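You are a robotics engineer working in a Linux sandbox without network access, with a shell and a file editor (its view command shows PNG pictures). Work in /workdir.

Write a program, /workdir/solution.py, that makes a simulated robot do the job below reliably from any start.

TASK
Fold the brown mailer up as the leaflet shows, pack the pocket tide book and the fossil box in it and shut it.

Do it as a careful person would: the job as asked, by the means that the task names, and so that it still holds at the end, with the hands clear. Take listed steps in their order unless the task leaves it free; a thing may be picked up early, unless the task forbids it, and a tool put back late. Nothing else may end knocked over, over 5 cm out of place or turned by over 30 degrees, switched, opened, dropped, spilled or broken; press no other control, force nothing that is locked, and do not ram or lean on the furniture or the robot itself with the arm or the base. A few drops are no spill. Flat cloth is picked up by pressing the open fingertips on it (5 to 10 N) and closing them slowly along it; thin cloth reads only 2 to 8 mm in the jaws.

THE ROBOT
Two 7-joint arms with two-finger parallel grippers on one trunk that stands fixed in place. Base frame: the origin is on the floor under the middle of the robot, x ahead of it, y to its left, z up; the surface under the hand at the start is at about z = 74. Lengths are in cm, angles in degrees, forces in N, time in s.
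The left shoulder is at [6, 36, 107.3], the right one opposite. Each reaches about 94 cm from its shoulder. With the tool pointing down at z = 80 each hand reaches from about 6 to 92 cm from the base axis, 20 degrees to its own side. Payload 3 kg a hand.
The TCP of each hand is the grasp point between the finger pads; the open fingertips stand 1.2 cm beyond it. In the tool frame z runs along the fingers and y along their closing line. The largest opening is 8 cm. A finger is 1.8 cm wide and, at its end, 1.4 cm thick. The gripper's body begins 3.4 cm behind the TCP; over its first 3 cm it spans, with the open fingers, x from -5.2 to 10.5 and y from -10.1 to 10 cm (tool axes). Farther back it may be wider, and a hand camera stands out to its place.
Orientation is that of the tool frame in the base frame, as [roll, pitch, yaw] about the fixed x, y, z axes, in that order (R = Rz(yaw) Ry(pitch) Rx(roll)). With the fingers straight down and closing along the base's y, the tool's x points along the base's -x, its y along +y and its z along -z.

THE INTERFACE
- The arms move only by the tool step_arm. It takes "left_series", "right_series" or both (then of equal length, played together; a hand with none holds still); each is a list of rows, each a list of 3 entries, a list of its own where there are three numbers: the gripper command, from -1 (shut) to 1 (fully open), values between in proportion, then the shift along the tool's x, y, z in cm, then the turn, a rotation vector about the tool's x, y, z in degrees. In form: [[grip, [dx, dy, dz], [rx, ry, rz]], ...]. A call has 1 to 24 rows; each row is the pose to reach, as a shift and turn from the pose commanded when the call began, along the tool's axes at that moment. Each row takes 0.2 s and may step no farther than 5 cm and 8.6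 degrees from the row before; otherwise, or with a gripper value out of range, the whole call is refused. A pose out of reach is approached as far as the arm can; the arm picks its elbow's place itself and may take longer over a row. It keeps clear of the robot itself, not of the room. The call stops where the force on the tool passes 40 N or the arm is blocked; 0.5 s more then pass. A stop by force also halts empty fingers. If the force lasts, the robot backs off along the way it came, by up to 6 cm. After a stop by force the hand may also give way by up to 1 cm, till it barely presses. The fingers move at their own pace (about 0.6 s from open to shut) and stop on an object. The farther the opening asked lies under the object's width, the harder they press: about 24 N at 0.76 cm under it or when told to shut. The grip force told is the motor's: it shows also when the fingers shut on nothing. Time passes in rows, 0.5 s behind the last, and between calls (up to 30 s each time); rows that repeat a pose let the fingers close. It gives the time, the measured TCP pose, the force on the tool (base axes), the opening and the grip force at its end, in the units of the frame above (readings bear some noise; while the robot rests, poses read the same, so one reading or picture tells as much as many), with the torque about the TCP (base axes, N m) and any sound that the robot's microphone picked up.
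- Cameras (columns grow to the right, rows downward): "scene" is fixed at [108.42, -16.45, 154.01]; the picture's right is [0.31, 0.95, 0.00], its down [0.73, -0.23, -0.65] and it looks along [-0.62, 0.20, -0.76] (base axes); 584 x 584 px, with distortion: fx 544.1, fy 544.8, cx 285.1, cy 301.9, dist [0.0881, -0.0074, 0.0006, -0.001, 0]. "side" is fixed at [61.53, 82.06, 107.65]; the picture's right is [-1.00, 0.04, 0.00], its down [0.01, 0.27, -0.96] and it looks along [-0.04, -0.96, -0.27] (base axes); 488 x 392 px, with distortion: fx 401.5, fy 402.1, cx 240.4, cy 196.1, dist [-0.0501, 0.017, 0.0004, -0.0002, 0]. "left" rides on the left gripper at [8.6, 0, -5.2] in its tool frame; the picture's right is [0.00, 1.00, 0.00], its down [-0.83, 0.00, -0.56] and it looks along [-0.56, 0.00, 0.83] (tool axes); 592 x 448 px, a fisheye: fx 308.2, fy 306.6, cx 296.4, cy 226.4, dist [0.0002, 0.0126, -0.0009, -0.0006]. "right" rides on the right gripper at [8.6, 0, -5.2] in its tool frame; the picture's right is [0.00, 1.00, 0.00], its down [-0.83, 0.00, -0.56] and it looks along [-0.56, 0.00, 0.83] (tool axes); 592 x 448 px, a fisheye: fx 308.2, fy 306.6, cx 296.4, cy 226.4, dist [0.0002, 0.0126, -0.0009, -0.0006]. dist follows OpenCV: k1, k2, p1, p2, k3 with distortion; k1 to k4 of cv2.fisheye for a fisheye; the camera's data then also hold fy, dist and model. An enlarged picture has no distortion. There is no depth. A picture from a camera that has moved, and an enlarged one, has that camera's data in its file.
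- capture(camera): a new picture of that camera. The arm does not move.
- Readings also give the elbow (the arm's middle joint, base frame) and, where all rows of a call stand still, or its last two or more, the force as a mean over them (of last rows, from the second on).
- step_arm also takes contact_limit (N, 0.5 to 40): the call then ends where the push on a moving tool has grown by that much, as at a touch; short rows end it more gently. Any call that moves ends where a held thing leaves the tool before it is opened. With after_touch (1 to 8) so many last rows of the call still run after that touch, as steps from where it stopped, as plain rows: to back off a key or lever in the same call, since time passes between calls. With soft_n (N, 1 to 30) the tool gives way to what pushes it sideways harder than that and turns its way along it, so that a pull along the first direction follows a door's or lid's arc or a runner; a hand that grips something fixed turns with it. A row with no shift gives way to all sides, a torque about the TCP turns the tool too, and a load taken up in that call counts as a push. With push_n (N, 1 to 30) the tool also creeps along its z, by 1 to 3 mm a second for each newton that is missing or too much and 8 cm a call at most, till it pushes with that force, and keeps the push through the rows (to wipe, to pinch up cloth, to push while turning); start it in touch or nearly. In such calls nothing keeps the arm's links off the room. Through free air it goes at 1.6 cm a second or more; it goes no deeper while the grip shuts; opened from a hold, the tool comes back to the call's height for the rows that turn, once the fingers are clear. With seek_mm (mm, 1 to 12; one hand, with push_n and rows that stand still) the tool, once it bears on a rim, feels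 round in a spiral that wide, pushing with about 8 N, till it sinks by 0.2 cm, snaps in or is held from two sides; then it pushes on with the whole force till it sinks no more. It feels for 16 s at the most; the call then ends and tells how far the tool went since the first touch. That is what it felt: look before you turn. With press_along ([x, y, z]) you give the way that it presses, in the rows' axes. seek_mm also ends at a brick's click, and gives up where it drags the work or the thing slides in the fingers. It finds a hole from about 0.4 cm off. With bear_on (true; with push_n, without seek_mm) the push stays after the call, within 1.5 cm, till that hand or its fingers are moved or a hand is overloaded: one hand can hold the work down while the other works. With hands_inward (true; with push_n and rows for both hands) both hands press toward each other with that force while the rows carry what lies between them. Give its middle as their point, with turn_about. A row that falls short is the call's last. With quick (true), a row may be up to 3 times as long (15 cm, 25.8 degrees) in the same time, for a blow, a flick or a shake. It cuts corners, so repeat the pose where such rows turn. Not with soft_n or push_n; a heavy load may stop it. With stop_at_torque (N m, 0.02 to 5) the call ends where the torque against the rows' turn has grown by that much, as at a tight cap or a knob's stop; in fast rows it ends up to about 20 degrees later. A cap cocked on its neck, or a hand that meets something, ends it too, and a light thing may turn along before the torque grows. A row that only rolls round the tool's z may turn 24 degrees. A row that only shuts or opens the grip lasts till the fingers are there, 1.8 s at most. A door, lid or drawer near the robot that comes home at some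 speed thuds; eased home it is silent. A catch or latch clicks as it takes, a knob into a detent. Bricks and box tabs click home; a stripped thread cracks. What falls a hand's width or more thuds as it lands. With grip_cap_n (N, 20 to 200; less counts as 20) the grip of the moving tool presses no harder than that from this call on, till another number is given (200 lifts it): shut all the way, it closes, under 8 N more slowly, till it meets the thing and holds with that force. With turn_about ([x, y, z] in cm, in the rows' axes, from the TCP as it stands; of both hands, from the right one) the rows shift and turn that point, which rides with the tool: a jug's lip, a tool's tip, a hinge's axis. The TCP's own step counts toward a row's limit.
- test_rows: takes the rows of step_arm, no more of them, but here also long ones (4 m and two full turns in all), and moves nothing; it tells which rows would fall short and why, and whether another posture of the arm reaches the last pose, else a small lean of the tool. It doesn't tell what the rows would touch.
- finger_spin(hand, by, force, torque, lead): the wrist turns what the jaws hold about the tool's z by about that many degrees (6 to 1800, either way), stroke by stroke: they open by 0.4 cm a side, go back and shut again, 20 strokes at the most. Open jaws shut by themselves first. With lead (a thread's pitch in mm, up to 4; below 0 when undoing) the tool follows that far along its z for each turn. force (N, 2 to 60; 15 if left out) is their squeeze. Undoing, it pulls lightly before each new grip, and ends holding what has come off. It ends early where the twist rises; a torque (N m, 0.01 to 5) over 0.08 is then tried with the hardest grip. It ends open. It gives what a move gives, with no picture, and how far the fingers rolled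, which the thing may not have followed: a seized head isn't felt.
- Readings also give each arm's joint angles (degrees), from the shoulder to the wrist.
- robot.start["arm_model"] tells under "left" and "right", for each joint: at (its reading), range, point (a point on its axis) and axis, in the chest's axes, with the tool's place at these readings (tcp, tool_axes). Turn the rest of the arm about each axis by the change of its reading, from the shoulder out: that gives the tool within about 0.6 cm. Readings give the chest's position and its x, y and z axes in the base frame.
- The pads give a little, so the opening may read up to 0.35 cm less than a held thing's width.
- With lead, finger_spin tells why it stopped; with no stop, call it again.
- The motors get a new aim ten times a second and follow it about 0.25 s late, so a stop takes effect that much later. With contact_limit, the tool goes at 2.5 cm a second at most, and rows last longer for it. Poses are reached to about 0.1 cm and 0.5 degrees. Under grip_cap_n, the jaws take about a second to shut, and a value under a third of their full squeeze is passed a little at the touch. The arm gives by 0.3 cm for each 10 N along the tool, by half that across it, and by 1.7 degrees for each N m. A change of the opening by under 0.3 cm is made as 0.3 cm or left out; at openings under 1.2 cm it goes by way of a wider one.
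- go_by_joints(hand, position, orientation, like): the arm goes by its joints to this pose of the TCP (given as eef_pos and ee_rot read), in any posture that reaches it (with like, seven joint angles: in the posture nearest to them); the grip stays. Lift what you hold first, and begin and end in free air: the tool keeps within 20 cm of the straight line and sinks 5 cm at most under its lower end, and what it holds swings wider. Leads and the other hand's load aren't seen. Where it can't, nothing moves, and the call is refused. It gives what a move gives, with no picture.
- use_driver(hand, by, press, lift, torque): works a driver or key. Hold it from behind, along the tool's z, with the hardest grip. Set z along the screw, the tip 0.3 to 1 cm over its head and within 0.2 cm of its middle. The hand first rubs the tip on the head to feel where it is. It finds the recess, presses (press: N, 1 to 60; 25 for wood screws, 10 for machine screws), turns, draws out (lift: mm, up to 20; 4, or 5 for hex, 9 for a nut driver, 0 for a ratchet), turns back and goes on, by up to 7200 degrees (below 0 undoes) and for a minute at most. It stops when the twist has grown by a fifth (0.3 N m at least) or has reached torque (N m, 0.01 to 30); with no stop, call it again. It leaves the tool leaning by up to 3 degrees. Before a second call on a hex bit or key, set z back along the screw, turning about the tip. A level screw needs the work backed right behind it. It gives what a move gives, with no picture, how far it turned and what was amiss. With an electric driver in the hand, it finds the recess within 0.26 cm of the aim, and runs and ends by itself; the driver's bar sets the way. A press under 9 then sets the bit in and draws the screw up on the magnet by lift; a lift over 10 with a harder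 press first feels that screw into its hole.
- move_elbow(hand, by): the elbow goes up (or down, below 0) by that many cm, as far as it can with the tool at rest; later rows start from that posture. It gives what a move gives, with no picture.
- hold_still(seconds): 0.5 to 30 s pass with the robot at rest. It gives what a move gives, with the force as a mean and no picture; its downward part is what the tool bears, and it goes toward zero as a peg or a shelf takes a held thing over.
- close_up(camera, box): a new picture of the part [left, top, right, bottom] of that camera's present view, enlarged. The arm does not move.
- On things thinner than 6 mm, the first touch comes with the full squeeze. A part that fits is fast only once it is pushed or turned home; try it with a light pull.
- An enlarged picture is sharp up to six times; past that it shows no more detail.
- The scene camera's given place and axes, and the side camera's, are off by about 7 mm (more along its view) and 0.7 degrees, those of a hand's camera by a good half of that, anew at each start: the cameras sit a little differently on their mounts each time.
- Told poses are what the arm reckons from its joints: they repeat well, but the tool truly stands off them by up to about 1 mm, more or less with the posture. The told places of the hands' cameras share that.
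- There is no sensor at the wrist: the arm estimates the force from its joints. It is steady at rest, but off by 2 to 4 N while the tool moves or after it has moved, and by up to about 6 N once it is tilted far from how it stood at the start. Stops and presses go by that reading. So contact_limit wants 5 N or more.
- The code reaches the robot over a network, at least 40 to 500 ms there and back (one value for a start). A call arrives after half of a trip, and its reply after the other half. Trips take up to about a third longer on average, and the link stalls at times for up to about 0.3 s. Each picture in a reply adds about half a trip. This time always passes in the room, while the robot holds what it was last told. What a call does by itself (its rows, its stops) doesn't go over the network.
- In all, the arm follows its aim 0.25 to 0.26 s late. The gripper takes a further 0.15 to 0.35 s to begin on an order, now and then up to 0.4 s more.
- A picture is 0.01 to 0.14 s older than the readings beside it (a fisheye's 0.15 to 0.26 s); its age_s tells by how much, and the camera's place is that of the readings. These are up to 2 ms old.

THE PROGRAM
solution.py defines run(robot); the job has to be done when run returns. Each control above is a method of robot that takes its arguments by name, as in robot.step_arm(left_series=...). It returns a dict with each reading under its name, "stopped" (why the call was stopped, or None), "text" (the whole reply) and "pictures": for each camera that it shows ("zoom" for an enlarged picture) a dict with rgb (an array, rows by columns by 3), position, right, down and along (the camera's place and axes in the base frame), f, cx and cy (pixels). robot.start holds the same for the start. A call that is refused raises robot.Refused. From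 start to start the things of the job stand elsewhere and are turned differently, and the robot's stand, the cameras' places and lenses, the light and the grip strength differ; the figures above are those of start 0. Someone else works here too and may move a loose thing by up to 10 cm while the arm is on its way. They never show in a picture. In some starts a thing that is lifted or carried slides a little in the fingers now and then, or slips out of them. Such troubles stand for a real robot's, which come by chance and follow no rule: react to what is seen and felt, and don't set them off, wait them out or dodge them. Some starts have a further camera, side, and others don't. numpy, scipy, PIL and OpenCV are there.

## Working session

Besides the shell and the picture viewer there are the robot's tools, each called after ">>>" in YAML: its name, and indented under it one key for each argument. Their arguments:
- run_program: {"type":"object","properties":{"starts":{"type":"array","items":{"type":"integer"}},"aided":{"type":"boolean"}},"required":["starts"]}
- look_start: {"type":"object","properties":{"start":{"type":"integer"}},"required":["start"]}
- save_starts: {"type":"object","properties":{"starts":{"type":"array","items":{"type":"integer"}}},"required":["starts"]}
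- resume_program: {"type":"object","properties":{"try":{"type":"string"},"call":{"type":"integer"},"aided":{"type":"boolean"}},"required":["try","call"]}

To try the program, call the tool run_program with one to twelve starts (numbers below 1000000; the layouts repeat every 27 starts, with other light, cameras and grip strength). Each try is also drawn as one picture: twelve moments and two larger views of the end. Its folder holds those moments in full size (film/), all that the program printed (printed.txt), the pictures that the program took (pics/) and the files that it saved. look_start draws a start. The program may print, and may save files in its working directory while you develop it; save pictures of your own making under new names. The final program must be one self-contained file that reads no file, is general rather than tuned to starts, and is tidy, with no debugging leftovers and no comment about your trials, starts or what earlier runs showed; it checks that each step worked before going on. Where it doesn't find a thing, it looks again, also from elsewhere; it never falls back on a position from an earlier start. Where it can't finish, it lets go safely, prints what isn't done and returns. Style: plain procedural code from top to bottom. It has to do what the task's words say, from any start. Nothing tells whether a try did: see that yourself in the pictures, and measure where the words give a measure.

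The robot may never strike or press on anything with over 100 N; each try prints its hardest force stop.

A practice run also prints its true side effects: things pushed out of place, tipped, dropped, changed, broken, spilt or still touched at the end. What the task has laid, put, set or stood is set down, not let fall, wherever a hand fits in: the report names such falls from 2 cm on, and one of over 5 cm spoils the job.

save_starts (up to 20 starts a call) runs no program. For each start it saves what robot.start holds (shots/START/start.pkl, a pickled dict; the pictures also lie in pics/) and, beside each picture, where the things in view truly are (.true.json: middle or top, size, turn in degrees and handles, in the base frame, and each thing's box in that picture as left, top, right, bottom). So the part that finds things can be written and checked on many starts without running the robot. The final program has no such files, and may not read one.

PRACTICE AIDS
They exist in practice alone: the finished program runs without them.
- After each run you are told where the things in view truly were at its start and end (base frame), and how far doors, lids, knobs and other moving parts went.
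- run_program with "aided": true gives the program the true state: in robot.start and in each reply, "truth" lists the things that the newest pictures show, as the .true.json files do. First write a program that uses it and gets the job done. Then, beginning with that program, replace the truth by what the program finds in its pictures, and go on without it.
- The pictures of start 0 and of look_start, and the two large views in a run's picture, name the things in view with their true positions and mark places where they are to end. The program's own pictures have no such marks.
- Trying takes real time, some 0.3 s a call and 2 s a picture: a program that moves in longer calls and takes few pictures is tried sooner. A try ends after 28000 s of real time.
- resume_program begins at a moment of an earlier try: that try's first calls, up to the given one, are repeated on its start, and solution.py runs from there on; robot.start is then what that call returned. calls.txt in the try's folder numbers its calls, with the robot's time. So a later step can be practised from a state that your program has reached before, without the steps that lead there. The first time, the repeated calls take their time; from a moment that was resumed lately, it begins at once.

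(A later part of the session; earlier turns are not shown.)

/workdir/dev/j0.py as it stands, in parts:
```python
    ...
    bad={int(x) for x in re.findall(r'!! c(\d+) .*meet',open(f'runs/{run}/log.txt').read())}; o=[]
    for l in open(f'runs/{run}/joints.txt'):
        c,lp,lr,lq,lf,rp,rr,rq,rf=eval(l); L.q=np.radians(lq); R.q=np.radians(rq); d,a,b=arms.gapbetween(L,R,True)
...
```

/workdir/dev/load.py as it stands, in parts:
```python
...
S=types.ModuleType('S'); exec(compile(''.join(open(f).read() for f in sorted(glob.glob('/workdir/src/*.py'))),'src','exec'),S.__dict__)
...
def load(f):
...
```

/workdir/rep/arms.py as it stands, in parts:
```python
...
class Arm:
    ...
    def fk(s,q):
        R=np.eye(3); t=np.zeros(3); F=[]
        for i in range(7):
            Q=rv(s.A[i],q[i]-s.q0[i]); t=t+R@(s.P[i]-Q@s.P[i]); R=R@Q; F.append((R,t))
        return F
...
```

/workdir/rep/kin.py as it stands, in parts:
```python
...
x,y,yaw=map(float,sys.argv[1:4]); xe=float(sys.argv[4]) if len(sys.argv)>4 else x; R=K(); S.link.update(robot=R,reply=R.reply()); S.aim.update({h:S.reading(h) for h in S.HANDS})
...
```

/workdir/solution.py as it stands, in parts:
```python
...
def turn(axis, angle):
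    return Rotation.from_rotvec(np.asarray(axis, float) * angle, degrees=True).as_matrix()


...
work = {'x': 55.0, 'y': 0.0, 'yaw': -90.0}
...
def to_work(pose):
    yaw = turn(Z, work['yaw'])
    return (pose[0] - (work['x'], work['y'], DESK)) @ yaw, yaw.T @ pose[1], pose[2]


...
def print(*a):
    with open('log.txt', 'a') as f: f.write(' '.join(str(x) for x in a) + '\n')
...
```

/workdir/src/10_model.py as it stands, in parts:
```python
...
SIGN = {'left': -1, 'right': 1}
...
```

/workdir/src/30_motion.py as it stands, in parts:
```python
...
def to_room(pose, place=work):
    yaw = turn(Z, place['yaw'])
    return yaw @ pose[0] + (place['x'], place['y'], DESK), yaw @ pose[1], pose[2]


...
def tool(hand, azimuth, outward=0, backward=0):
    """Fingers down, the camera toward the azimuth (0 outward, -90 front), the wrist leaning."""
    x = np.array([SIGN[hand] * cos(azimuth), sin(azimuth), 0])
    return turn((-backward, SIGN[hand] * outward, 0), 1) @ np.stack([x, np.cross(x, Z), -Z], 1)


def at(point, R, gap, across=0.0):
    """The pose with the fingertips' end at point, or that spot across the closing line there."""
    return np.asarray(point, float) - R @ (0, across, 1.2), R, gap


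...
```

View /workdir/runs/064_start7/film.png

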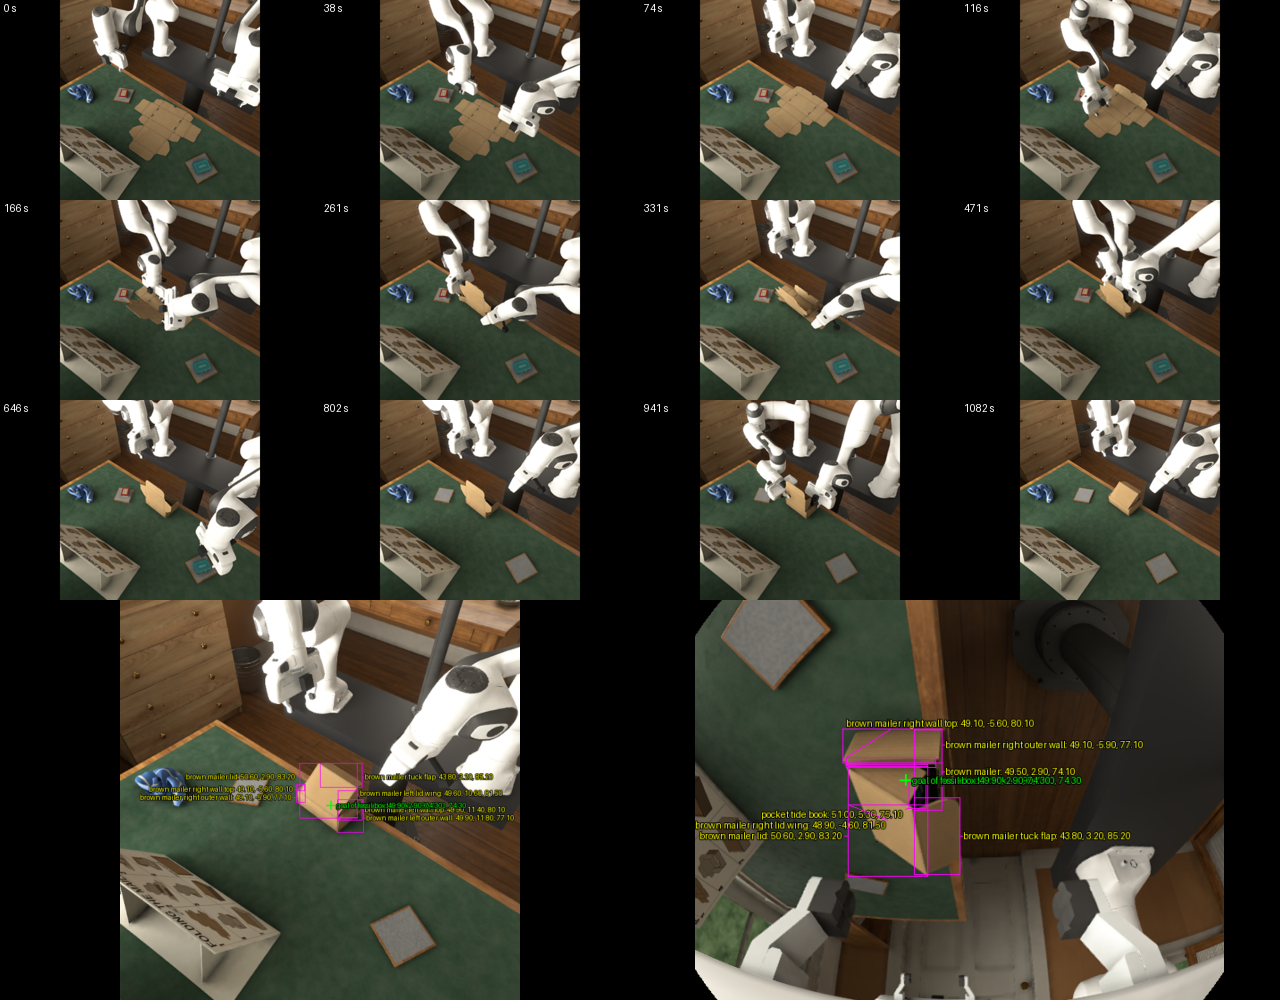

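```bash
cd /workdir && ls runs/064_start7 | head -80 | tr '\n' ' '; ls runs/064_start7/film; cat dev/load.py; cat dev/sG.py | head -80
```

```text
calls.txt film film.png joints.txt log.txt pics printed.txt solution.py state.pkl v000_cal.pkl v001_look.pkl v002_look.pkl v003_look.pkl v004_look.pkl v005_look.pkl v006_look.pkl v007_look.pkl v008_look.pkl v009_look.pkl v010_look.pkl v011_look.pkl v012_look.pkl v013_look.pkl v014_look.pkl v015_look.pkl v016_look.pkl v017_look.pkl v018_look.pkl v019_look.pkl v020_look.pkl v021_look.pkl v022_look.pkl v023_look.pkl v024_look.pkl v025_look.pkl v026_look.pkl v027_look.pkl v028_look.pkl v029_look.pkl v030_look.pkl v031_look.pkl v032_look.pkl v033_look.pkl v034_look.pkl v035_look.pkl v036_look.pkl v037_goods.pkl v038_look.pkl v039_look.pkl v040_goods.pkl v041_look.pkl v042_look.pkl v043_look.pkl v044_look.pkl v045_look.pkl v046_look.pkl v047_look.pkl v048_look.pkl v049_look.pkl v050_look.pkl v051_look.pkl v052_look.pkl v053_look.pkl v054_look.pkl v055_look.pkl v056_look.pkl 00_0s.png
01_38s.png
02_74s.png
03_116s.png
04_166s.png
05_261s.png
06_331s.png
07_471s.png
08_646s.png
09_802s.png
10_941s.png
11_1082s.png
import sys,pickle,glob,types,time,numpy as np,cv2
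np.set_printoptions(precision=2,suppress=True,linewidth=200)
S=types.ModuleType('S'); exec(compile(''.join(open(f).read() for f in sorted(glob.glob('/workdir/src/*.py'))),'src','exec'),S.__dict__)
def short(n):
    n = n.replace('brown mailer ', '').replace(' wall', '').replace('lid wing', 'wing').replace(' flap', '')
    return 'floor' if n == 'brown mailer' else n
def load(f):
    d=pickle.load(open(f,'rb'))
    d['views']=[S.prepare(h,{**p,'rgb':cv2.imdecode(p['rgb'],1)}) for h,p in d['pics']]
    st={}
    for n,t in d['truth'].items():
        if 'since' in d and t['clock']<d['since']: continue
        if 'now' in t: st[short(n)]=t['now']
        if n=='brown mailer':
            c=np.array(t['centre'])-S.turn(S.Z,t['yaw'])@S.V*5.65*(1-S.cos(t['tilt'])); st.update(x=c[0],y=c[1],yaw=t['yaw'],floor=t['tilt'])
    d['T']=st; return d
def project(view,state,pts):
    eye,axes=S.camera(view,state); P=view['picture']; x,y,z=axes@(pts.reshape(-1,3)-eye).T
    r=np.hypot(x,y)+1e-9; a=np.arctan2(r,z); s=a*np.polyval([*P['dist'][::-1],1],a**2)/r
    return np.stack([P['cx']+P['f']*s*x,P['cy']+P['fy']*s*y],1)
def draw(view,states,k=2,cols=((255,0,255),(0,255,255),(255,255,0))):
    im=cv2.resize(np.ascontiguousarray(view['picture']['rgb'][...,::-1]),None,fx=k,fy=k,interpolation=cv2.INTER_CUBIC)
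    for st,c in zip(states,cols):
        for p in project(view,st,S.visible_edges(view,st)[1]): cv2.circle(im,tuple(int(round(v)) for v in (p+.5)*k-.5),1 if k<2 else 2,c,-1)
    return im
def hold_side(o,v=-3.6,force=8):
    s=SIGN[o]; R=tool(o,-90,0,-18); T=lambda z,g: at((s*8.45,v-(z-4)*0.33,z),R,g)
    go(o,moved(T(8,3),(s*3,-2,3)),T(8,3),(T(4,3),1.3),T(4,0),T(4,0),T(4,0),(moved(T(4,0),-ZZ*force/26),0.15)); rep('held',o[0])
def let_side(o):
    s=SIGN[o]; q=real(o); q=(q[0],now(o)[1],0)
    go(o,(q,0.3),moved(q,(0,0,0),3),moved(q,(0,0,0),3),(moved(q,(0,-1.7,5),3),2),moved(q,(s*8,-4,8),3)); go(o,park(o,-4))
def wing(h,top=166):
    s=SIGN[h]; name=h+' lid wing'; ang={k:S.ang.get(k,0) for k in('back wall','lid')}; a0=S.ang.get(name,0)
    keys=[(a,s*12.58,16.7,o,g,0,75,0) for a,o,g in((0,1.3,6),(60,1.3,6),(90,1.5,5),(105,1.3,4.2),(120,1.3,3.7),(140,1.3,2.85),(160,1.3,1.75),(175,1.3,0.8))]
    sw=lambda a,b: sweep(h,name,keys,a,b,(s,0),sides=finger(h,0,(0,-1)),ang=ang,step=7)
    q=sw(a0,a0)[0]; go(h,moved(q,(s*6,1.5,2)),(moved(q,(0,1.5,0)),1.5),(q,0.6))
    seq(h,sw,a0,top,85,cam='scene'); go(h,(moved(now(h),(s*3,0,0)),1.5),moved(now(h),(s*8,0,2))); go(h,park(h,-4)); see('wing',name,'lid')
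def crease_tuck(h,top=38,u=2):
    s=SIGN[h]; ang={k:S.ang.get(k,0) for k in('back wall','lid')}
    def P(b,d,g):
        Q,t=panel_frame('tuck flap',{**ang,'tuck flap':b}); return at(t+Q@np.array([s*u,22.35+d,HALF]),Q@turn((1,0,0),-90)@tool(h,0),g)
    go(h,moved(P(0,8,4),(s*12,0,0)),P(0,8,4),(P(0,2.2,4),1.5),P(0,2.2,0),P(0,2.2,0),P(0,2.2,0)); rep('pinch'); look('pinch')
    play({h:[P(b,2.2,0) for b in np.linspace(0,top,12)]}); rep('creased'); look('creased')
    play({h:[P(b,2.2,0) for b in np.linspace(top,18,4)]}); go(h,P(18,2.2,4),P(18,2.2,4),(P(18,7,4),2)); see('free','tuck flap','lid')
def shut(h,u=0,peak=112,d=3.9,force=20):
    s=SIGN[h]; B=finger(h,0,(0,-1))[0]; w0=S.ang['back wall']
    def pt(panel,th,b,d,z=0,w=90):
        Q,t=panel_frame(panel,{'back wall':w,'lid':th,'tuck flap':b}); return t+Q@np.array([u,d,z])
    def chord(th,b,w): return at(pt('tuck flap',th,b,27.45,HALF,w)+ZZ*HALF,tool(h,0),7,(0,B*(3.5+np.interp(b,[20,75],[0.7,1.1])),1.2))
    def V(th,b,loose=0):
        p=pt('tuck flap',th,b,22.35+d); e=pt('lid',th,b,22.35-d)-p; g=np.linalg.norm(e)
        return at(p,tool(h,0,0,np.degrees(np.arctan2(-e[2],e[1]))),g+loose,(0,B*(g+loose)/2,1.2))
    def A(th,lean,g): return at(pt('lid',th,0,22.35-d),tool(h,0,0,lean),g,(0,-B*g/2,1.2))
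    def do(tag,rows):
        r=play({h:rows}); rep(tag,h[0]); look(tag); assert not r['stopped']
    th0,b0=S.ang.get('lid',0),S.ang['tuck flap']; q=chord(th0,b0,w0)
    go(h,moved(q,(0,0,4)),(moved(q,(0,0,0.6)),1.2),(q,0.3))
    do('chord',[chord(th0+(8-th0)*t,b0+(84-b0)*t,w0+(90-w0)*t) for t in np.linspace(0,1,18)])
    do('V',[V(10+2*t,90+(peak-90)*t,1.5*(1-t)) for t in np.linspace(0,1,8)])
    do('V40',[V(a,peak) for a in np.linspace(12,40,10)])
    do('V62',[V(a,peak) for a in np.linspace(40,62,8)])
    do('V69',[V(a,peak) for a in np.linspace(62,69,4)])
    lean=-(69+peak/2-90); g=now(h)[2]
    do('open',[A(69+3*t,lean,g+2*t) for t in np.linspace(0,1,6)])
    do('down',[A(72+18*t,lean*(1-t),g+2+(6-g)*t) for t in np.linspace(0,1,12)])
    q=now(h); do('pressed',route(h,(moved(q,-ZZ*force/26),0.15))); S.robot.hold_still(seconds=10)
    go(h,(moved(q,ZZ*5),0.6)); go(h,park(h,-4)); see('shut','lid')

def pack(h,name,width,u,zrel):
    s=SIGN[h]; t=S.truth[name]; p=loc(t['centre']); yaw=t['yaw']-np.degrees(np.arctan2(S.M[1,0],S.M[0,0]))
    long=yaw if t['size'][0]>t['size'][1] else yaw+90
    az=(long if s>0 else 180-long); az=(az+135)%180-135; R=tool(h,az); P=lambda z,g: at((p[0],p[1],z),R,g)
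    go(h,P(12,8),(P(4,8),2.5),(P(1.5,8),1),P(1.5,0),P(1.5,0),P(1.5,0)); rep('grip',h[0])
    R=tool(h,-90); Q=lambda z,g,du=0: at((s*(u-du),0,z),R,g)
    go(h,(P(5,0),2),at((s*26,-2,5),R,0),at((s*16,-2,8.5),R,0),(moved(Q(8.5,0),(0,-2,0)),3),Q(8.5,0)); rep('over',h[0]); go(h,(Q(zrel+0.6,0),1)); rep('low',h[0]); look('low'); assert np.linalg.norm(loc(S.truth['brown mailer']['centre']))<1; r=go(h,(Q(zrel-0.5,0),0.2),contact_limit=6); rep(f'touch {real(h)[0]}',h[0])
    z=real(h)[0][2]-1.2+0.1; go(h,Q(z,0),Q(z,width+0.7,0.3),Q(z,width+0.7,0.3),(Q(z+2,width+0.7,0.5),0.7),(Q(9,width+0.7,0.5),2),moved(Q(9,width+0.7),(0,-3,0))); look('packed',h); print(loc(S.truth[name]['centre']),S.truth[name]['yaw'],S.truth[name]['tilt'])
    go(h,moved(now(h),(s*19,-1,6))); go(h,park(h,-4)); see('p')
```

```bash
cd /workdir && ls -l --time-style=full-iso runs/064_start7/solution.py runs/064_start7/v000_cal.pkl runs/064_start7/v056_look.pkl runs/064_start7/film.png runs/064_start0/film.png runs/064_start0/v030_look.pkl| cut -c30-; sed -n 485,506p runs/064_start7/calls.txt | cut -c1-150; python3 - <<'E'
import sys; sys.path.insert(0,'dev')
from load import *
from scipy.spatial.transform import Rotation
S.work.update(x=52.1,y=2.9,yaw=-94)
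for l in open('runs/064_start7/joints.txt'):
    r=eval(l)
    if 489<=r[0]<=503:
        p=S.to_work((np.array(r[5]),np.eye(3),0))[0]; print(r[0],p.round(2),np.round(r[6]),np.round(r[7]),(np.array(r[8])@S.turn(S.Z,-94)).round(1))
E
```

```text
814 1970-01-01 00:00:00.000000000 +0000 runs/064_start0/film.png
911 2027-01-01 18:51:32.110667389 +0000 runs/064_start0/v030_look.pkl
235 1970-01-01 00:00:00.000000000 +0000 runs/064_start7/film.png
684 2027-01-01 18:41:54.983176552 +0000 runs/064_start7/solution.py
809 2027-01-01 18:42:21.142647252 +0000 runs/064_start7/v000_cal.pkl
471 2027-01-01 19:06:23.102699954 +0000 runs/064_start7/v056_look.pkl
485 972.8 s step_arm
486 976.4 s step_arm
487 977.7 s hold_still
488 978.0 s capture
489 978.4 s capture
490 982.0 s step_arm
491 983.3 s hold_still
492 983.6 s capture
493 985.8 s step_arm
494 990.2 s step_arm
495 993.4 s step_arm
496 998.6 s step_arm
497 1000.7 s step_arm
498 1004.4 s step_arm
499 1006.3 s step_arm
500 1017.1 s hold_still
501 1020.6 s step_arm
502 1022.8 s step_arm
503 1024.1 s hold_still
504 1024.4 s capture
505 1024.8 s capture
506 1028.0 s step_arm
490 [ 0.06  8.57 27.13] [180.   0. -94.] [-21.  61.  84.  91. -61.  84. -20.] [ 0.2 -1.6 -1.6]
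493 [ 0.06  8.57 23.29] [180.   0. -93.] [-21.  63.  81.  93. -62.  80. -20.] [ 1.  -0.7  3.2]
494 [ 0.08  3.39 17.95] [180.   0. -93.] [-24.  64.  80. 104. -66.  74. -12.] [ 1.  -1.1  3. ]
495 [ 0.13  2.42 14.88] [159.   0. -93.] [-19.  72.  78.  92. -52.  84. -21.] [-0.  -1.2  2.9]
496 [ 0.17 -3.46  8.28] [-144.    0.  -93.] [ -16.   53.   65.  126. -110.   63.   30.] [ 1.6 -0.7  3.2]
497 [ 0.12 -4.35  8.14] [-145.   -0.  -93.] [ -16.   53.   65.  127. -108.   64.   31.] [ 3.3  1.5 23.8]
498 [ 0.15 -5.19  7.9 ] [-177.    0.  -93.] [-23.  65.  71. 119. -78.  62.   2.] [ 2.4  4.4 14.3]
499 [ 0.14 -5.19  7.73] [-176.    0.  -93.] [-23.  64.  71. 119. -79.  62.   3.] [ 4.9  0.1 29.5]
501 [ 0.15 -5.44 12.28] [-180.    0.  -93.] [-26.  63.  76. 119. -71.  66.  -1.] [ 0.9 -1.7 -0.2]
502 [19.46 -6.83 27.18] [-180.   15.  -93.] [-78.  70. 107. 146. -60.  68. -19.] [ 0.  -0.7 -0.7]
```

```bash
cd /workdir && ls runs | grep 05[5-7]; cat runs/057*/log.txt runs/057*/printed.txt | cut -c1-260 | tail -32
```

```text
055_start0
056_start0
057_start0
  [11 x] M[0.  0.  0.1] y-100.0 t0 Li=98 LW=91 Lo=90 Ltop=81 RbE=90 RfE=90 Ri=98 Ro=90 Rtop=82 ?
held t=644 | l lag[ 0.02 -0.02  0.24] F[-0. -1.  4.] g0.94
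  [12 h] M[0.1  0.02 0.1 ] y-100.0 t0 b=90 f=90 LfE=90 Li=99 LW=91 Lo=90 Ltop=81 RfE=90 Ri=98 Ro=90 Rtop=82 ?
a166 t=657 | l lag[-0.05 -0.01  0.19] F[-1. -0.  3.] g0.94 | r lag[-0.04 -0.03  0.01] F[ 7. -1.  2.] g1.26
  [13 a166] M[-0.12  0.08  0.2 ] y-99.0 t0 b=90 f=90 LfE=90 Li=99 LW=91 Lo=90 Ltop=81 RbE=90 Ri=98 RW=167 Rtop=82
a85 t=661 | l lag[-0.02  0.01  0.18] F[-1. -1.  4.] g0.94 | r lag[-0.06 -0.05  0.01] F[ 2. -1.  2.] g5.25
  [14 a85] M[-0.02  0.1   0.2 ] y-100.0 t0 f=90 LfE=90 Li=99 LW=91 Lo=90 Ltop=81 RbE=90 RfE=90 Ri=98 RW=92 Ro=90 Rtop=82
  [15 wing] M[-0.02  0.1   0.2 ] y-100.0 t0 b=90 f=90 LfE=90 Li=99 LW=91 Lo=90 Ltop=81 RfE=90 Ri=98 RW=92 Ro=90 Rtop=82 ?
pinch t=672 | l lag[-0.04  0.02  0.17] F[-1. -1.  4.] g0.94 | r lag[-0.11 -0.04 -0.02] F[1. 0. 0.] g0.28
  [16 pinch] M[-0.1  -0.02  0.2 ] y-100.0 t0 b=90 f=90 LfE=90 Li=99 LW=91 Lo=90 Ltop=81 RfE=90 Ri=98 RW=92 Rtop=82
creased t=677 | l lag[-0.01  0.06  0.17] F[-1.  0.  4.] g0.94 | r lag[-0.1  -0.16  0.09] F[ 5. -2.  3.] g0.28
  [17 creased] M[0.  0.  0.1] y-100.0 t0 b=89 f=90 LfE=90 Li=99 LW=91 Lo=90 Ltop=81 lid=2 RfE=90 Ri=98 RW=92 Rtop=82 tuck=36
  [18 free] M[-0.1  -0.02  0.1 ] y-100.0 t0 b=90 f=90 LfE=90 Li=99 LW=91 Lo=90 Ltop=81 RfE=90 Ri=98 RW=92 Rtop=82 tuck=16 ?
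  [19 y] M[0.  0.  0.1] y-100.0 t0 b=90 LfE=90 Li=98 LW=91 Lo=90 Ltop=81 RbE=90 Ri=98 RW=92 Rtop=82 tuck=16 ?
chord t=696 | r lag[-0.19 -0.02  0.1 ] F[ 2. -0.  2.] g7.0
  [20 chord] M[-0.02  0.1   0.1 ] y-100.0 t0 b=90 f=90 Li=98 LW=91 Lo=90 Ltop=81 lid=6 RbE=90 Ri=98 RW=92 Ro=90 Rtop=82 tuck=89
V t=701 | r lag[-0.14  0.04  0.05] F[2. 1. 3.] g4.58
  [21 V] M[0.  0.  0.1] y-100.0 t0 b=91 f=90 Li=98 LW=91 Lo=90 Ltop=81 lid=9 RbE=90 Ri=98 RW=92 Ro=90 Rtop=82 tuck=115
V40 t=704 | r lag[-0.12  0.03  0.06] F[3. 1. 4.] g4.62
  [22 V40] M[ 0.03 -0.2   0.1 ] y-100.0 t0 b=91 f=90 LfE=90 Li=98 LW=91 Lo=90 Ltop=81 lid=36 RfE=90 Ri=98 RW=92 Ro=90 Rtop=82
V62 t=707 | r lag[-0.16  0.03  0.03] F[ 1. -0.  1.] g4.58
  [23 V62] M[0.1  0.02 0.1 ] y-100.0 t0 b=91 f=90 LfE=90 Li=98 LW=91 Lo=90 Ltop=81 lid=60 RfE=90 Ri=98 RW=92 Ro=90 Rtop=82
V69 t=710 | r lag[-0.1   0.07  0.24] F[3. 1. 8.] g4.55
  [24 V69] M[-0.05  0.3   0.1 ] y-100.0 t0 b=91 f=90 LfE=90 Li=98 LW=91 Lo=90 Ltop=81 lid=67 RfE=90 Ri=98 RW=92 Ro=90 Rtop=82
open t=712 | r lag[-0.11  0.06  0.01] F[1. 2. 2.] g6.58
  [25 open] M[-0.13  0.18  0.1 ] y-100.0 t0 b=91 f=89 LfE=90 Li=98 LW=91 Lo=90 Ltop=81 lid=71 RfE=90 Ri=98 RW=92 Ro=90 Rtop=82
down t=716 | r lag[-0.17  0.12 -0.03] F[2. 1. 0.] g7.91
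  [26 down] M[-0.08 -0.12  0.1 ] y-100.0 t0 b=91 f=89 LfE=90 Li=98 LW=91 Lo=90 Ltop=81 lid=90 RfE=90 Ri=98 RW=92 Ro=90 Rtop=82
pressed t=719 | r lag[-0.19  0.1   0.48] F[ 4.  0. 12.] g7.91
  [27 pressed] M[-0.08 -0.12  0.1 ] y-100.0 t0 b=91 f=89 LfE=90 Li=98 LW=91 Lo=90 Ltop=81 lid=91 RfE=90 Ri=98 RW=92 Ro=90 Rtop=82
  [28 shut] M[-0.08 -0.12  0.1 ] y-100.0 t0 LfE=90 Li=98 LW=91 Lo=90 Ltop=81 RbE=90 RfE=90 Ri=98 RW=92 Ro=90 Rtop=82 ?lid
  [31 end] M[0.  0.  0.1] y-100.0 t0 Li=98 LW=91 Lo=90 Ltop=81 lid=91 RbE=90 RfE=90 Ri=98 RW=92 Ro=90 Rtop=82
```

```bash
cd /workdir && for r in 054 055 056; do echo == $r; cat runs/${r}*/log.txt runs/${r}*/printed.txt 2>/dev/null | grep -v '^  \[' | cut -c1-150 | tail -12; grep -h "tuck=" runs/${r}*/log.txt runs/${r}*/printed.txt 2>/dev/null | sed 's/L[a-zA-Z]*=[0-9-]* //g; s/R[a-zA-Z]*=[0-9-]* //g' | tail -9 | cut -c1-120; done; sed -n 1,60p rep/full.py; wc -l rep/*
```

```text
== 054
left_elbow: [13.9, 34.61, 139.01]
right_eef_pos: [48.13, -4.3, 77.09]
right_ee_rot: [179.9, 0.5, 170.1]
right_wrist_force: [-5.2, -6.3, 25.9]
right_moment: [0.27, 0.02, -0.03]
right_finger_gap: 0.94
right_grasp_force: 24.1
right_joint angles: [74.6, 36.1, -33.2, 127.4, 43.2, 27.6, 17.0]
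right_elbow: [16.8, -13.9, 128.68]
right joints allow a turn about the tool's z of: [110.0, -300.0]
chest position: [-0.05, -0.01, 107.27]
chest axes: [[1.0, 0.0, 0.0006], [0.0, 1.0, 0.0], [-0.0006, 0.0, 1.0]] ['stopped', 'text', 'clock', 'left_eef_pos', 'left_ee_rot', 'left_wrist_force',
== 055
chord t=650 | r lag[-0.06 -0.05  0.2 ] F[2. 1. 3.] g7.0
V t=653 | r lag[0.   0.03 0.17] F[1. 1. 2.] g4.51
V40 t=657 | r lag[-0.03  0.1   0.25] F[3. 2. 5.] g4.55
  !! stopped in row 8 (right hand): the force on the tool passed its limit at 44 N (the readings are from after the stop); the commanded pose is now t
V62 t=660 | r lag[0. 0. 0.] F[ 3. -1.  6.] g4.62
  !! stopped in row 2 (right hand): the force on the tool passed its limit at 63 N (the readings are from after the stop); the commanded pose is now t
V69 t=662 | r lag[0. 0. 0.] F[1. 4. 5.] g4.51
  !! stopped in row 2 (right hand): the force on the tool passed its limit at 55 N (the readings are from after the stop); the commanded pose is now t
open t=664 | r lag[0. 0. 0.] F[ 2. -2.  3.] g5.0
  !! stopped in row 3 (right hand): the force on the tool passed its limit at 47 N (the readings are from after the stop); the commanded pose is now t
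down t=666 | r lag[0. 0. 0.] F[3. 1. 2.] g6.61
pressed t=668 | r lag[-0.06 -0.17  0.57] F[ 5. -4. 16.] g8.01
  [17 y] M[0.  0.  0.1] y-100.0 t0 b=90 tuck=15 ?
  [18 chord] M[-0.07  0.39  0.1 ] y-100.0 t0 b=90 f=90 lid=7 tuck=86
  [19 V] M[-0.07  0.39  0.1 ] y-100.0 t0 b=91 f=90 lid=12 tuck=111
  [22 V69] M[-0.25 -3.19  0.2 ] y-100.0 t0 b=91 f=90 lid=22 tuck=94
  [23 open] M[-0.27 -3.09  0.2 ] y-100.0 t0 b=91 f=90 lid=24 tuck=94
  [24 down] M[-0.32 -2.8   0.2 ] y-100.0 t0 b=91 f=90 lid=23 tuck=97
  [25 pressed] M[-0.43 -2.72  0.3 ] y-100.0 t1 b=91 f=90 lid=27 tuck=96
  [26 shut] M[-0.43 -2.72  0.2 ] y-100.0 t0 tuck=73 ?lid
  [29 end] M[0.  0.  0.2] y-100.0 t0 tuck=73
== 056
    ~~~^^^^^^^^^^^^^^^^^^^^^^^^^^^^
  File "solution.py", line 183, in seq
    r=play({h:sw(a,b)+sw(b,b)}); rep(f'a{b}'); look(f'a{b}',cam)
  File "solution.py", line 78, in play
    r=S.last=note(S.robot.step_arm(**a,**kw))
                  ~~~~~~~~~~~~~~~~^^^^^^^^^^
           ~~~~~~~~~~~~^^
Refused: row 1 steps farther than a row can; nothing moved
"""python3 rep/full.py start=N [k=v..] : whole program on the stand-in with rendered hand cameras"""
import sys,os,glob,time,importlib.util,traceback,json,pickle; sys.path.insert(0,'/workdir/rep')
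import sim,cv2
from sim import *
kw={k:eval(v) for k,v in (a.split('=',1) for a in sys.argv[1:])}
n=kw.pop('start',0); fn=kw.pop('fn','run'); formed=kw.pop('formed',0); pre=kw.pop('pre',{}); out=kw.pop('out','rep')
T=[]
for f in glob.glob(f'/workdir/shots/{n}/pics/*.true.json'): T+=json.load(open(f))['things']
get=lambda nm:[t for t in T if t['name']==nm][0]
M=get('brown mailer'); EDGE=kw.pop('edge',[35.75,40.75,41,46,39.6,46.2,40.7,47,38,41.3,40.9,43.5,38.4,36][n]); LEAF=kw.pop('leaf',EDGE+43.5)
ITEMS=[(nm,get(nm)['centre'],get(nm)['size'],get(nm)['yaw']) for nm in('pocket tide book','fossil box')]
ITEMS=[(a,(b[0],b[1],75.66),c,d) for a,b,c,d in ITEMS]
build0=sim.build
def build(x,y,yaw,**k):
    s=build0(x,y,yaw,items=ITEMS,edge=EDGE-3,**k); e=''
    for i,(a,b,c,d) in enumerate(ITEMS): e+=f'<geom name="board{i}" type="box" pos="{b[0]/100} {b[1]/100} .744" euler="0 0 {d+30}" size=".055 .06 .004" conaffinity="7" rgba=".5 .5 .52 1"/>'
    e+=f'<geom name="leaflet" type="box" pos="{LEAF/100+.075} .05 {.74+.13}" euler="0 30 0" size=".002 .19 .15" conaffinity="7" rgba=".8 .78 .72 1"/>'
    return s.replace('</worldbody>',e+'</worldbody>')
sim.build=build
P0=pickle.load(open('/workdir/shots/0/start.pkl','rb'))['pictures']['left']
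gx,gy=np.meshgrid((np.arange(0,592,2)+.5-P0['cx'])/P0['f'],(np.arange(0,448,2)+.5-P0['cy'])/P0['fy']); r=np.hypot(gx,gy); t=r.copy(); k=P0['dist']
for _ in range(8): t=r/(1+k[0]*t**2+k[1]*t**4+k[2]*t**6+k[3]*t**8)
RAY=np.stack([np.sin(t)*gx/r,np.sin(t)*gy/r,np.cos(t)],-1).reshape(-1,3)
AX=np.array([[0,1,0],[-.829,0,-.559],[-.559,0,.829]]); rng=np.random.default_rng(n); ERR={h:(rng.normal(0,.3,3),Rot.from_rotvec(rng.normal(0,.25,3),degrees=True).as_matrix()) for h in('left','right')}
class Full(Robot):
    def reply(s,stop):
        r=Robot.reply(s,stop)
        if getattr(s,'sound',None): r['heard']='click, click'; s.sound=None
        return r
    def truth(s):
        o=Robot.truth(s)
        for nm,*_ in ITEMS:
            b=s.d.body(nm); R=b.xmat.reshape(3,3); o.append(dict(name=nm,centre=(b.xpos*100).round(2).tolist(),yaw=round(np.degrees(np.arctan2(R[1,0],R[0,0])),1),tilt=0))
        return o
    def capture(s,camera):
        m,d=s.m,s.d; r=s.reply(None); r['truth']=s.truth()
        if camera not in s.cmd: return r
        p,R=s.pose(camera); A=AX@R.T; eye=p+R@[8.6,0,-5.2]; E=eye+ERR[camera][0]; V=np.ascontiguousarray(RAY@ERR[camera][1]@A); N=len(V)
        if not hasattr(s,'planes'):
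            from scipy.spatial import ConvexHull
            s.planes={}
            for g in range(2,m.ngeom):
                z=m.geom_size[g]
                if m.geom_type[g]==7: k=m.geom_dataid[g]; v=m.mesh_vert[m.mesh_vertadr[k]:][:m.mesh_vertnum[k]].astype(float)
                else: v=np.array([[i,j,k] for i in(-1,1) for j in(-1,1) for k in(-1,1)])*(z if m.geom_type[g]==6 else [z[0]*.85,z[0]*.85,z[1]])
                s.planes[g]=np.unique(ConvexHull(v*100).equations.round(4),axis=0)
        D=np.where(V[:,2]<-1e-3,(74-E[2])/np.minimum(V[:,2],-1e-3),1e4); X=E+D[:,None]*V
        im=np.zeros((N,3))+[60,85,68]; im[X[:,0]<EDGE]=[160,100,55]; im[X[:,0]<EDGE-3]=[62,42,28]; im[(X[:,0]>EDGE+70)|(np.abs(X[:,1])>70)]=[150,150,145]; L=np.array([-.3,.35,.89]); V32=V.astype(np.float32)
        for g,H in s.planes.items():
            nm=m.geom(g).name or m.body(m.geom_bodyid[g]).name
            if nm in(camera+'_cam',camera+'_arm_cam'): continue
            c=d.geom_xpos[g]*100-E; dist=np.linalg.norm(c); rb=m.geom_rbound[g]*100
            I=np.nonzero(V32@(c/dist).astype(np.float32)>np.sqrt(1-(rb/dist)**2))[0] if dist>rb else np.arange(N)
            Nn=H[:,:3]@d.geom_xmat[g].reshape(3,3).T; den=V[I]@Nn.T; tt=(Nn@c-H[:,3])/(den+1e-12)
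            a=np.where(den<0,tt,-1e9); t0=a.max(1); t1=np.where(den>0,tt,1e9).min(1); ok=(t0<t1)&(t0>0)&(t0<D[I]); J=I[ok]
            col=np.array([50,130,130] if 'book' in nm else [165,70,68] if 'fossil' in nm else [190,160,118] if nm in PAN else m.geom_rgba[g,:3]*230,float)
            D[J]=t0[ok]; im[J]=col*(.72+.28*(Nn@L))[a[ok].argmax(1)][:,None]
        im=cv2.resize(im.reshape(224,296,3).astype(np.float32),(592,448))+rng.normal(0,2,(448,592,3))
        r['pictures']={camera:{**P0,'rgb':im.clip(0,255).astype(np.uint8),'position':eye.tolist(),'right':A[0].tolist(),'down':A[1].tolist(),'along':A[2].tolist()}}; return r
os.makedirs('/workdir/tmp/'+out,exist_ok=True); os.chdir('/workdir/tmp/'+out)
   54 rep/arms.py
   67 rep/full.py
   21 rep/go.py
   54 rep/kin.py
  194 rep/sim.py
    5 rep/t0.py
  395 total
```

```bash
cd /workdir && cat > dev/j2.py <<'E'
import sys; sys.path.insert(0,'dev')
from load import *
run,a,b,h=sys.argv[1],int(sys.argv[2]),int(sys.argv[3]),sys.argv[4]
st=[]
with open(f'runs/{run}/state.pkl','rb') as g:
    try:
        while 1: st.append(pickle.load(g))
    except EOFError: pass
W=[x for x in st if x['calls']<=a][-1]['G']['work']; S.work.update(W)
for l in open(f'runs/{run}/joints.txt'):
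    r=eval(l)
    if a<=r[0]<=b:
        o=''
        for k in h:
            i=1 if k=='l' else 5; p=S.to_work((np.array(r[i]),np.eye(3),0))[0]
            o+=f' | {k} {p.round(2)} {np.round(r[i+2]).astype(int)} F{(np.array(r[i+3])@S.turn(S.Z,W["yaw"])).round().astype(int)}'
        print(r[0],o.replace('  ',' '))
E
python3 - <<'E'
import pickle,numpy as np
m=pickle.load(open('/workdir/shots/0/start.pkl','rb'))['arm_model']
for j in m['right']['joints'] if 'joints' in m['right'] else m['right']: print(j)
E
python3 dev/j2.py 064_start0 151 158 l; python3 dev/j2.py 064_start0 181 185 r;  python3 dev/j2.py 064_start7 156 163 r; cat rep/kin.py
```

```text
at
range
point
axis
slides
tcp
tool_axes
152  | l [-15.09 -6.47 17.76] [-102  13 122 158 -34  17  84] F[-1 -1 -2]
153  | l [-10.8  -5.04  3.88] [-123 -24 162 147  34  2  80] F[ 0 -1 -1]
154  | l [-7.49 -1.73 3.9 ] [-125 -27 161 137  24  14  12] F[-1 -1 -2]
155  | l [-2.58 -4.35 3.66] [-103 -33 146 132  43  26  4] F[ 1 -1 -2]
156  | l [-8.33 -2.34 3.83] [-108 -31 148 137  46  18  -4] F[-1 -2 -1]
157  | l [-9.08 -2.37 10.81] [-95 -21 131 141 33 24  4] F[ 1 0 -2]
158  | l [-19.35 -6.99 27.15] [-95 54 112 150 -42 58 -44] F[1 0 0]
182  | r [15.09 -6.94 17.57] [-96 11 125 157 -37 19 102] F[ 1 0 -1]
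183  | r [14.17 -6.65 15.01] [-131  1 164 155 -15  18 119] F[ 1 -1 0]
184  | r [14.38 -7.75 21.9 ] [-128  14 163 155 -16  32 119] F[ 2 -1 -2]
185  | r [19.26 -7.06 27.15] [-92 51 115 153 -42 52 -30] F[ 2 1 -1]
157  | r [15.04 -6.67 17.62] [-76 12 103 153 -42 21 106] F[ 0 -1 -1]
158  | r [10.73 -5.27 3.59] [-100 -33 146 138  50  12  83] F[1 0 0]
159  | r [ 7.53 -2.1  4.17] [-105 -35 146 129  40  24  14] F[ 1 -1 0]
160  | r [ 2.52 -4.6  3.86] [-100 -38 145 123  43  32  17] F[1 1 1]
161  | r [ 8.29 -2.7  4.15] [-102 -35 144 130  44  23  11] F[ 0 1 -1]
162  | r [ 9.03 -2.78 11.12] [-92 -26 131 134 34 29 17] F[ 0 -1 -1]
163  | r [19.22 -6.97 27.16] [-88 49 112 149 -42 52 -30] F[ 0 -2 -1]
"""python3 rep/kin.py x y yaw : kinematics only (reach, arm clearance) through all the steps"""
import sys; sys.path[:0]=['/workdir/rep','/workdir/dev']
import arms,numpy as np
from load import S
from scipy.spatial.transform import Rotation as Rot
DOWN=np.diag([-1.,1,-1])
class K:
    def __init__(s):
        s.cmd={'left':(np.array([56.57,20.75,98.88]),DOWN),'right':(np.array([57.79,-16.18,103.24]),DOWN)}; s.g={'left':8,'right':8}; s.arm={h:arms.Arm(h) for h in s.cmd}; s.log=[]; s.worst=(99,); s.lims=set(); s.n=0; s.rows=0
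    def reply(s):
        r={'stopped':None,'text':'','heard':'click click'}
        for h,(p,R) in s.cmd.items(): r[h+'_eef_pos']=p; r[h+'_ee_rot']=Rot.from_matrix(R).as_euler('xyz',degrees=True); r[h+'_finger_gap']=max(s.g[h],s.held); r[h+'_wrist_force']=[0,0,0]
        for h in s.cmd: r[h+'_joint angles']=np.degrees(s.arm[h].q); r[h+'_elbow']=s.arm[h].elbow()
        return r
    def go_by_joints(s,hand,position,orientation,like):
        s.cmd[hand]=(np.array(position),Rot.from_euler('xyz',orientation,degrees=True).as_matrix()); s.arm[hand].nearest(*s.cmd[hand],like); s.resets+=1; return s.reply()
    resets=0; held=0; Refused=KeyError
    def hold_still(s,seconds): return s.reply()
    def step_arm(s,left_series=None,right_series=None,**kw):
        ser={h:v for h,v in(('left',left_series),('right',right_series)) if v}; c=dict(s.cmd); s.n+=1; clear=(99,); bad={}; lim={}
        for i in range(len(next(iter(ser.values())))):
            s.rows+=1
            for h,v in ser.items():
                p,R=c[h]; s.cmd[h]=(p+R@v[i][1],R@Rot.from_rotvec(v[i][2],degrees=True).as_matrix()); s.g[h]=4*v[i][0]+4
                e=s.arm[h].ik(*s.cmd[h]); a=s.arm[h]; m=np.degrees(np.minimum(a.q-a.lim[:,0],a.lim[:,1]-a.q))
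                if m.min()<3: lim[h]=m.argmin()+1
                if e[0]>0.2 or e[1]>1: bad[h]=max(bad.get(h,0),*e)
            clear=min(clear,arms.gapbetween(s.arm['left'],s.arm['right'],True))
        if clear[0]<s.worst[0]: s.worst=(*clear,s.n)
        s.lims|={f'{h[0]}J{j}' for h,j in lim.items()}
        s.log+=[f'c{s.n} reach {h} {e:.1f}' for h,e in bad.items()]
        return s.reply()
x,y,yaw=map(float,sys.argv[1:4]); xe=float(sys.argv[4]) if len(sys.argv)>4 else x; R=K(); S.link.update(robot=R,reply=R.reply()); S.aim.update({h:S.reading(h) for h in S.HANDS})
import os
if 'LIKE' in os.environ: S.POSTURE=eval(os.environ['LIKE'])
S.look=lambda *a:0; S.photograph=lambda *h:[None]*len(h); S.box.update(x=xe,y=y,yaw=yaw); S.follow_mailer(); S.home(*S.HANDS); R.log=[]
def aim(name): S.duty[S.GOODS[name][0]]='working'; S.go(S.GOODS[name][0],S.over_goods(name,14,8))
S.take_aim=aim; S.spot_goods=lambda *a:None; S.goods.update({'tide book':(66,30,20,.8),'fossil box':(60,-35,-15,.8)})
def do(f,*a,held=0,**st):
    R.n=0; R.worst=(99,); R.lims=set(); R.held=held; getattr(S,f)(*a); S.box.update({k.replace('_',' '):v for k,v in st.items()})
    R.log+=list(R.lims)
    if R.worst[0]<3: R.log.append('arms %.1f %s~%s c%d'%R.worst)
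    if R.log: print(' ',f,*a,'|',', '.join(R.log[-5:]))
    R.log=[]
print('==',x,y,yaw,xe,R.arm['left'].elbow().round(),np.degrees(R.arm['left'].q).round())
do('look_around'); do('raise_front'); S.box['x']=x; S.follow_mailer(); S.home(*S.HANDS); do('start_back'); do('raise_back',back=38); do('overbend_front'); do('overbend_back')
for h in S.HANDS:
    for e in('back','front'): do('fold_ear',h,e)
S.box.update(back=70,front=72); do('release','left')
for e in('back','front'): do('right_wall',e)
for h in S.HANDS: do('raise_side',h,held=.25); do('roll_side',h,held=.25)
for n in S.GOODS: do('pack',n,held=S.GOODS[n][2])
for h in S.HANDS: do('fold_wing',h,held=.9)
do('crease_tuck',held=.9); do('shut_lid'); print('  rows',R.rows,'resets',R.resets)
```

```bash
cd /workdir && python3 - <<'E'
import pickle,numpy as np
m=pickle.load(open('/workdir/shots/0/start.pkl','rb'))['arm_model']
print(m['right']['range'])
E
cat rep/arms.py; for a in "50 2 -94" "47 0 -90" "53 4 -94"; do python3 rep/kin.py $a; done
```

```text
[[-164.0, 164.0], [-99.0, 99.0], [-164.0, 164.0], [6.0, 174.0], [-164.0, 164.0], [-33.0, 179.0], [-209.0, 119.0]]
import numpy as np, pickle
from scipy.spatial.transform import Rotation as Rot
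ST=pickle.load(open('/workdir/shots/0/start.pkl','rb')); AM=ST['arm_model']; CP=np.array(ST['chest position'])
def rv(a,t):
    K=np.array([[0,-a[2],a[1]],[a[2],0,-a[0]],[-a[1],a[0],0]]); return np.eye(3)+np.sin(t)*K+(1-np.cos(t))*K@K
class Arm:
    def __init__(s,h):
        m=AM[h]; s.q0=np.radians(m['at']); s.P=np.array(m['point'])+CP; s.A=np.array(m['axis']); s.A/=np.linalg.norm(s.A,axis=1)[:,None]
        s.tcp=np.array(m['tcp'])+CP; s.R=Rot.from_matrix(np.array(m['tool_axes']).T).as_matrix(); s.lim=np.radians(m['range']); s.q=s.q0.copy()
    def fk(s,q):
        R=np.eye(3); t=np.zeros(3); F=[]
        for i in range(7):
            Q=rv(s.A[i],q[i]-s.q0[i]); t=t+R@(s.P[i]-Q@s.P[i]); R=R@Q; F.append((R,t))
        return F
    def ik(s,p,Rt,n=12,pull=0.0):
        q=s.q.copy()
        for k in range(n):
            F=s.fk(q); R,t=F[-1]; x=R@s.tcp+t; e=np.r_[(p-x)/100,0.3*Rot.from_matrix(Rt@(R@s.R).T).as_rotvec()]
            if k and np.abs(e).max()<2e-4: break
            J=np.array([np.r_[np.cross(R@s.A[i],x-R@s.P[i]-t)/100,0.3*R@s.A[i]] for i,(R,t) in enumerate(F)]).T
            for _ in range(3):
                d=J.T@np.linalg.solve(J@J.T+1e-4*np.eye(6),e); at=((q<=s.lim[:,0]+1e-6)&(d<0))|((q>=s.lim[:,1]-1e-6)&(d>0))
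                if not at.any(): break
                J[:,at]=0
            q=np.clip(q+d*min(1,0.3/np.abs(d).max().clip(1e-9)),s.lim[:,0],s.lim[:,1])
        s.q=q; return np.linalg.norm(e[:3])*100,np.degrees(np.linalg.norm(e[3:])/0.3)
    def nearest(s,p,Rt,like):
        from scipy.optimize import least_squares
        def f(q):
            R,t=s.fk(q)[-1]; return np.r_[p-R@s.tcp-t,30*Rot.from_matrix(Rt@(R@s.R).T).as_rotvec(),0.3*(q-np.radians(like))]
        s.q=least_squares(f,np.radians(like),bounds=s.lim.T).x; return s.ik(p,Rt)
    def elbow(s): F=s.fk(s.q); return F[2][0]@s.P[3]+F[2][1]
    def balls(s,q=None):
        F=s.fk(s.q if q is None else q); W=s.P[4]; a5,a6=s.A[4],s.A[5]; T=lambda *p: s.tcp+s.R@np.array(p,float)
        C=[('l4',3,s.P[3]-5*s.A[3],s.P[3]+5*s.A[3],6),('l5',4,W-21*a5,W-33*a5,5.5),('plate',4,W-5*a6-20*a5,W-9*a6,4),('l6',5,W-4*a6,W+1*a6,4.5),('l67',5,T(0,0,-15),T(0,0,-25),4.5),
           ('l7',6,T(0,0,-13),T(0,0,-14),4.4),('hand',6,T(0,-7.5,-7),T(0,7.5,-7),3.2),('block',6,T(-3,0,-8.5),T(-3,0,-11),2.4),('cam',6,T(4,0,-5.5),T(8.6,0,-5.5),2)]
        B=[];N=[]
        for n,i,a,b,r in C:
            for u in np.linspace(0,1,int(np.linalg.norm(b-a)/2)+2): B.append(np.r_[F[i][0]@(a+(b-a)*u)+F[i][1],r]); N.append(n)
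        return np.array(B),np.array(N)
def clearance(L,R,skip=('hand','block','cam')):
    (A,a),(B,b)=L.balls(),R.balls(); D=np.linalg.norm(A[:,None,:3]-B[None,:,:3],axis=2)-A[:,None,3]-B[None,:,3]
    D[np.isin(a,skip)[:,None]&np.isin(b,skip)[None]]=99
    i,j=np.unravel_index(D.argmin(),D.shape); return D[i,j],a[i],b[j]

U=np.linspace(0,1,12)[:,None]
NAMES=['fore','l6','J','flange','palm','cam','block']
def blobs(a):
    F=a.fk(a.q); W=F[4][0]@a.P[4]+F[4][1]; a5=F[4][0]@a.A[4]*np.sign(a.A[4][0]); a6=F[4][0]@a.A[5]; T=lambda *p: F[6][0]@(a.tcp+a.R@np.array(p,float))+F[6][1]; J=T(0,0,-20.5); Fl=T(0,0,-9.7)
    C=[(W-33*a5,W-0.5*a5+7.8*a6,3.9),(W-7*a6,J,3.85),(J,J,6.7),(Fl,J,4),(T(0,-7.5,-7),T(0,7.5,-7),3.2),(T(4,0,-6.5),T(8.6,0,-5.5),1.8),(T(-3,0,-6),T(-3,0,-8),2.2)]
    return np.concatenate([p*(1-U)+q*U for p,q,r in C]),np.repeat([c[2] for c in C],12)
def gapbetween(L,R,who=False):
    (A,r),(B,_)=blobs(L),blobs(R); D=np.linalg.norm(A[:,None]-B[None],axis=2)-r[:,None]-r[None]; i,j=np.unravel_index(D.argmin(),D.shape)
    return (D.min(),NAMES[i//12],NAMES[j//12]) if who else D.min()
== 50.0 2.0 -94.0 50.0 [ 12.  61. 128.] [-94.  56. 111. 149. -44.  60. -43.]
  start_back | lJ3
  overbend_back | arms 2.4 palm~block c7
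  fold_ear left front | lJ3
  fold_ear right front | c2 reach right 1.1, rJ3, rJ7
  fold_wing left | lJ2
  fold_wing right | rJ2
  crease_tuck | arms 2.7 J~J c3
  rows 2114 resets 16
== 47.0 0.0 -90.0 47.0 [ 11.  62. 127.] [-96.  59. 116. 155. -46.  59. -33.]
  start_back | c5 reach left 1.3, c10 reach left 9.4, lJ7, lJ3, lJ5
  overbend_front | lJ3
  overbend_back | arms 2.4 palm~block c7
  fold_ear left front | c2 reach left 2.2, lJ7, lJ3
  fold_ear right front | c2 reach right 2.2, rJ7, rJ3
  right_wall back | lJ7, lJ3
  fold_wing left | lJ2
  fold_wing right | rJ2
  crease_tuck | arms 2.7 J~J c3
  rows 2121 resets 9
== 53.0 4.0 -94.0 53.0 [ 13.  60. 128.] [-93.  53. 108. 144. -42.  60. -48.]
  start_back | c4 reach left 1.0, c10 reach left 16.4, lJ3, lJ6
  overbend_back | arms 2.4 palm~block c7
  fold_ear left front | lJ3
  fold_ear right front | rJ3, rJ7
  fold_wing left | lJ2
  fold_wing right | lJ3, rJ2
  crease_tuck | lJ3, arms 2.7 J~J c3
  rows 2112 resets 17
```

```bash
cd /workdir && cat > rep/swivel.py <<'E'
import sys; sys.path[:0]=['/workdir/rep','/workdir/dev']
import arms,numpy as np
from load import S
from scipy.optimize import least_squares
from scipy.spatial.transform import Rotation as Rot
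def scan(h,pose,ys=(22,30,38,46,54,60,64)):
    p,R,_=S.to_room(pose); a=arms.Arm(h); s=-S.SIGN[h]
    for y in ys:
        best=None
        for q0 in ([-55,38,70,150,-40,45,-45],[-55,38,70,150,-40,45,100],[40,20,-20,140,30,20,60],[40,20,-20,140,-30,20,150]):
            def f(q):
                F=a.fk(q); Rr,t=F[-1]; e=F[2][0]@a.P[3]+F[2][1]
                return np.r_[p-Rr@a.tcp-t,30*Rot.from_matrix(R@(Rr@a.R).T).as_rotvec(),0.3*(e[1]-s*y),0.01*(q-np.radians(q0))]
            r=least_squares(f,np.radians(q0),max_nfev=60); q=np.degrees(r.x); m=np.minimum(q-np.degrees(a.lim[:,0]),np.degrees(a.lim[:,1])-q)
            if np.abs(r.fun[:7]).max()<.2 and (best is None or m.min()>best[0]): best=(m.min(),m.argmin()+1,q.round().astype(int))
        print('  elbow y',y,best and ('%.0f J%d %s'%best))
if __name__=='__main__':
    S.work.update(x=49,y=2,yaw=-94)
    for az in(-170,-135):
        print('ear',az); scan('right',S.at((11,-5.3,2.5),S.tool('right',az,0,-10),5))
    print('start_back'); scan('left',S.at((-5,-11,1),S.tool('left',0,4,-25),5))
E
python3 rep/swivel.py
```

```text
ear -170
  elbow y 22 -12 J7 [  51   23  -15  147  -17    3 -221]
  elbow y 30 23 J7 [   9   25   20  141  -65   15 -186]
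  elbow y 38 31 J7 [ -20   36   48  139  -82   30 -178]
  elbow y 46 32 J7 [ -36   53   64  139  -93   48 -177]
  elbow y 54 18 J2 [ -48   81   75  140 -106   75 -181]
  elbow y 60 None
  elbow y 64 None
ear -135
  elbow y 22 15 J7 [ 51  23 -15 147 -17   3 104]
  elbow y 30 -20 J7 [  9  25  20 141 -65  15 139]
  elbow y 38 -28 J7 [-20  36  48 139 -82  30 147]
  elbow y 46 -29 J7 [-36  53  64 139 -93  48 148]
  elbow y 54 -25 J7 [ -48   81   75  140 -106   75  144]
  elbow y 60 None
  elbow y 64 None
start_back
  elbow y 22 34 J5 [  46   25   -8  139 -130   10   74]
  elbow y 30 31 J4 [   6   27   29  143 -122   23   55]
  elbow y 38 28 J4 [ -20   38   52  146 -121   37   43]
  elbow y 46 26 J4 [ -35   54   63  148 -123   52   32]
  elbow y 54 22 J2 [ -47   77   68  151 -130   71   19]
  elbow y 60 None
  elbow y 64 None
```

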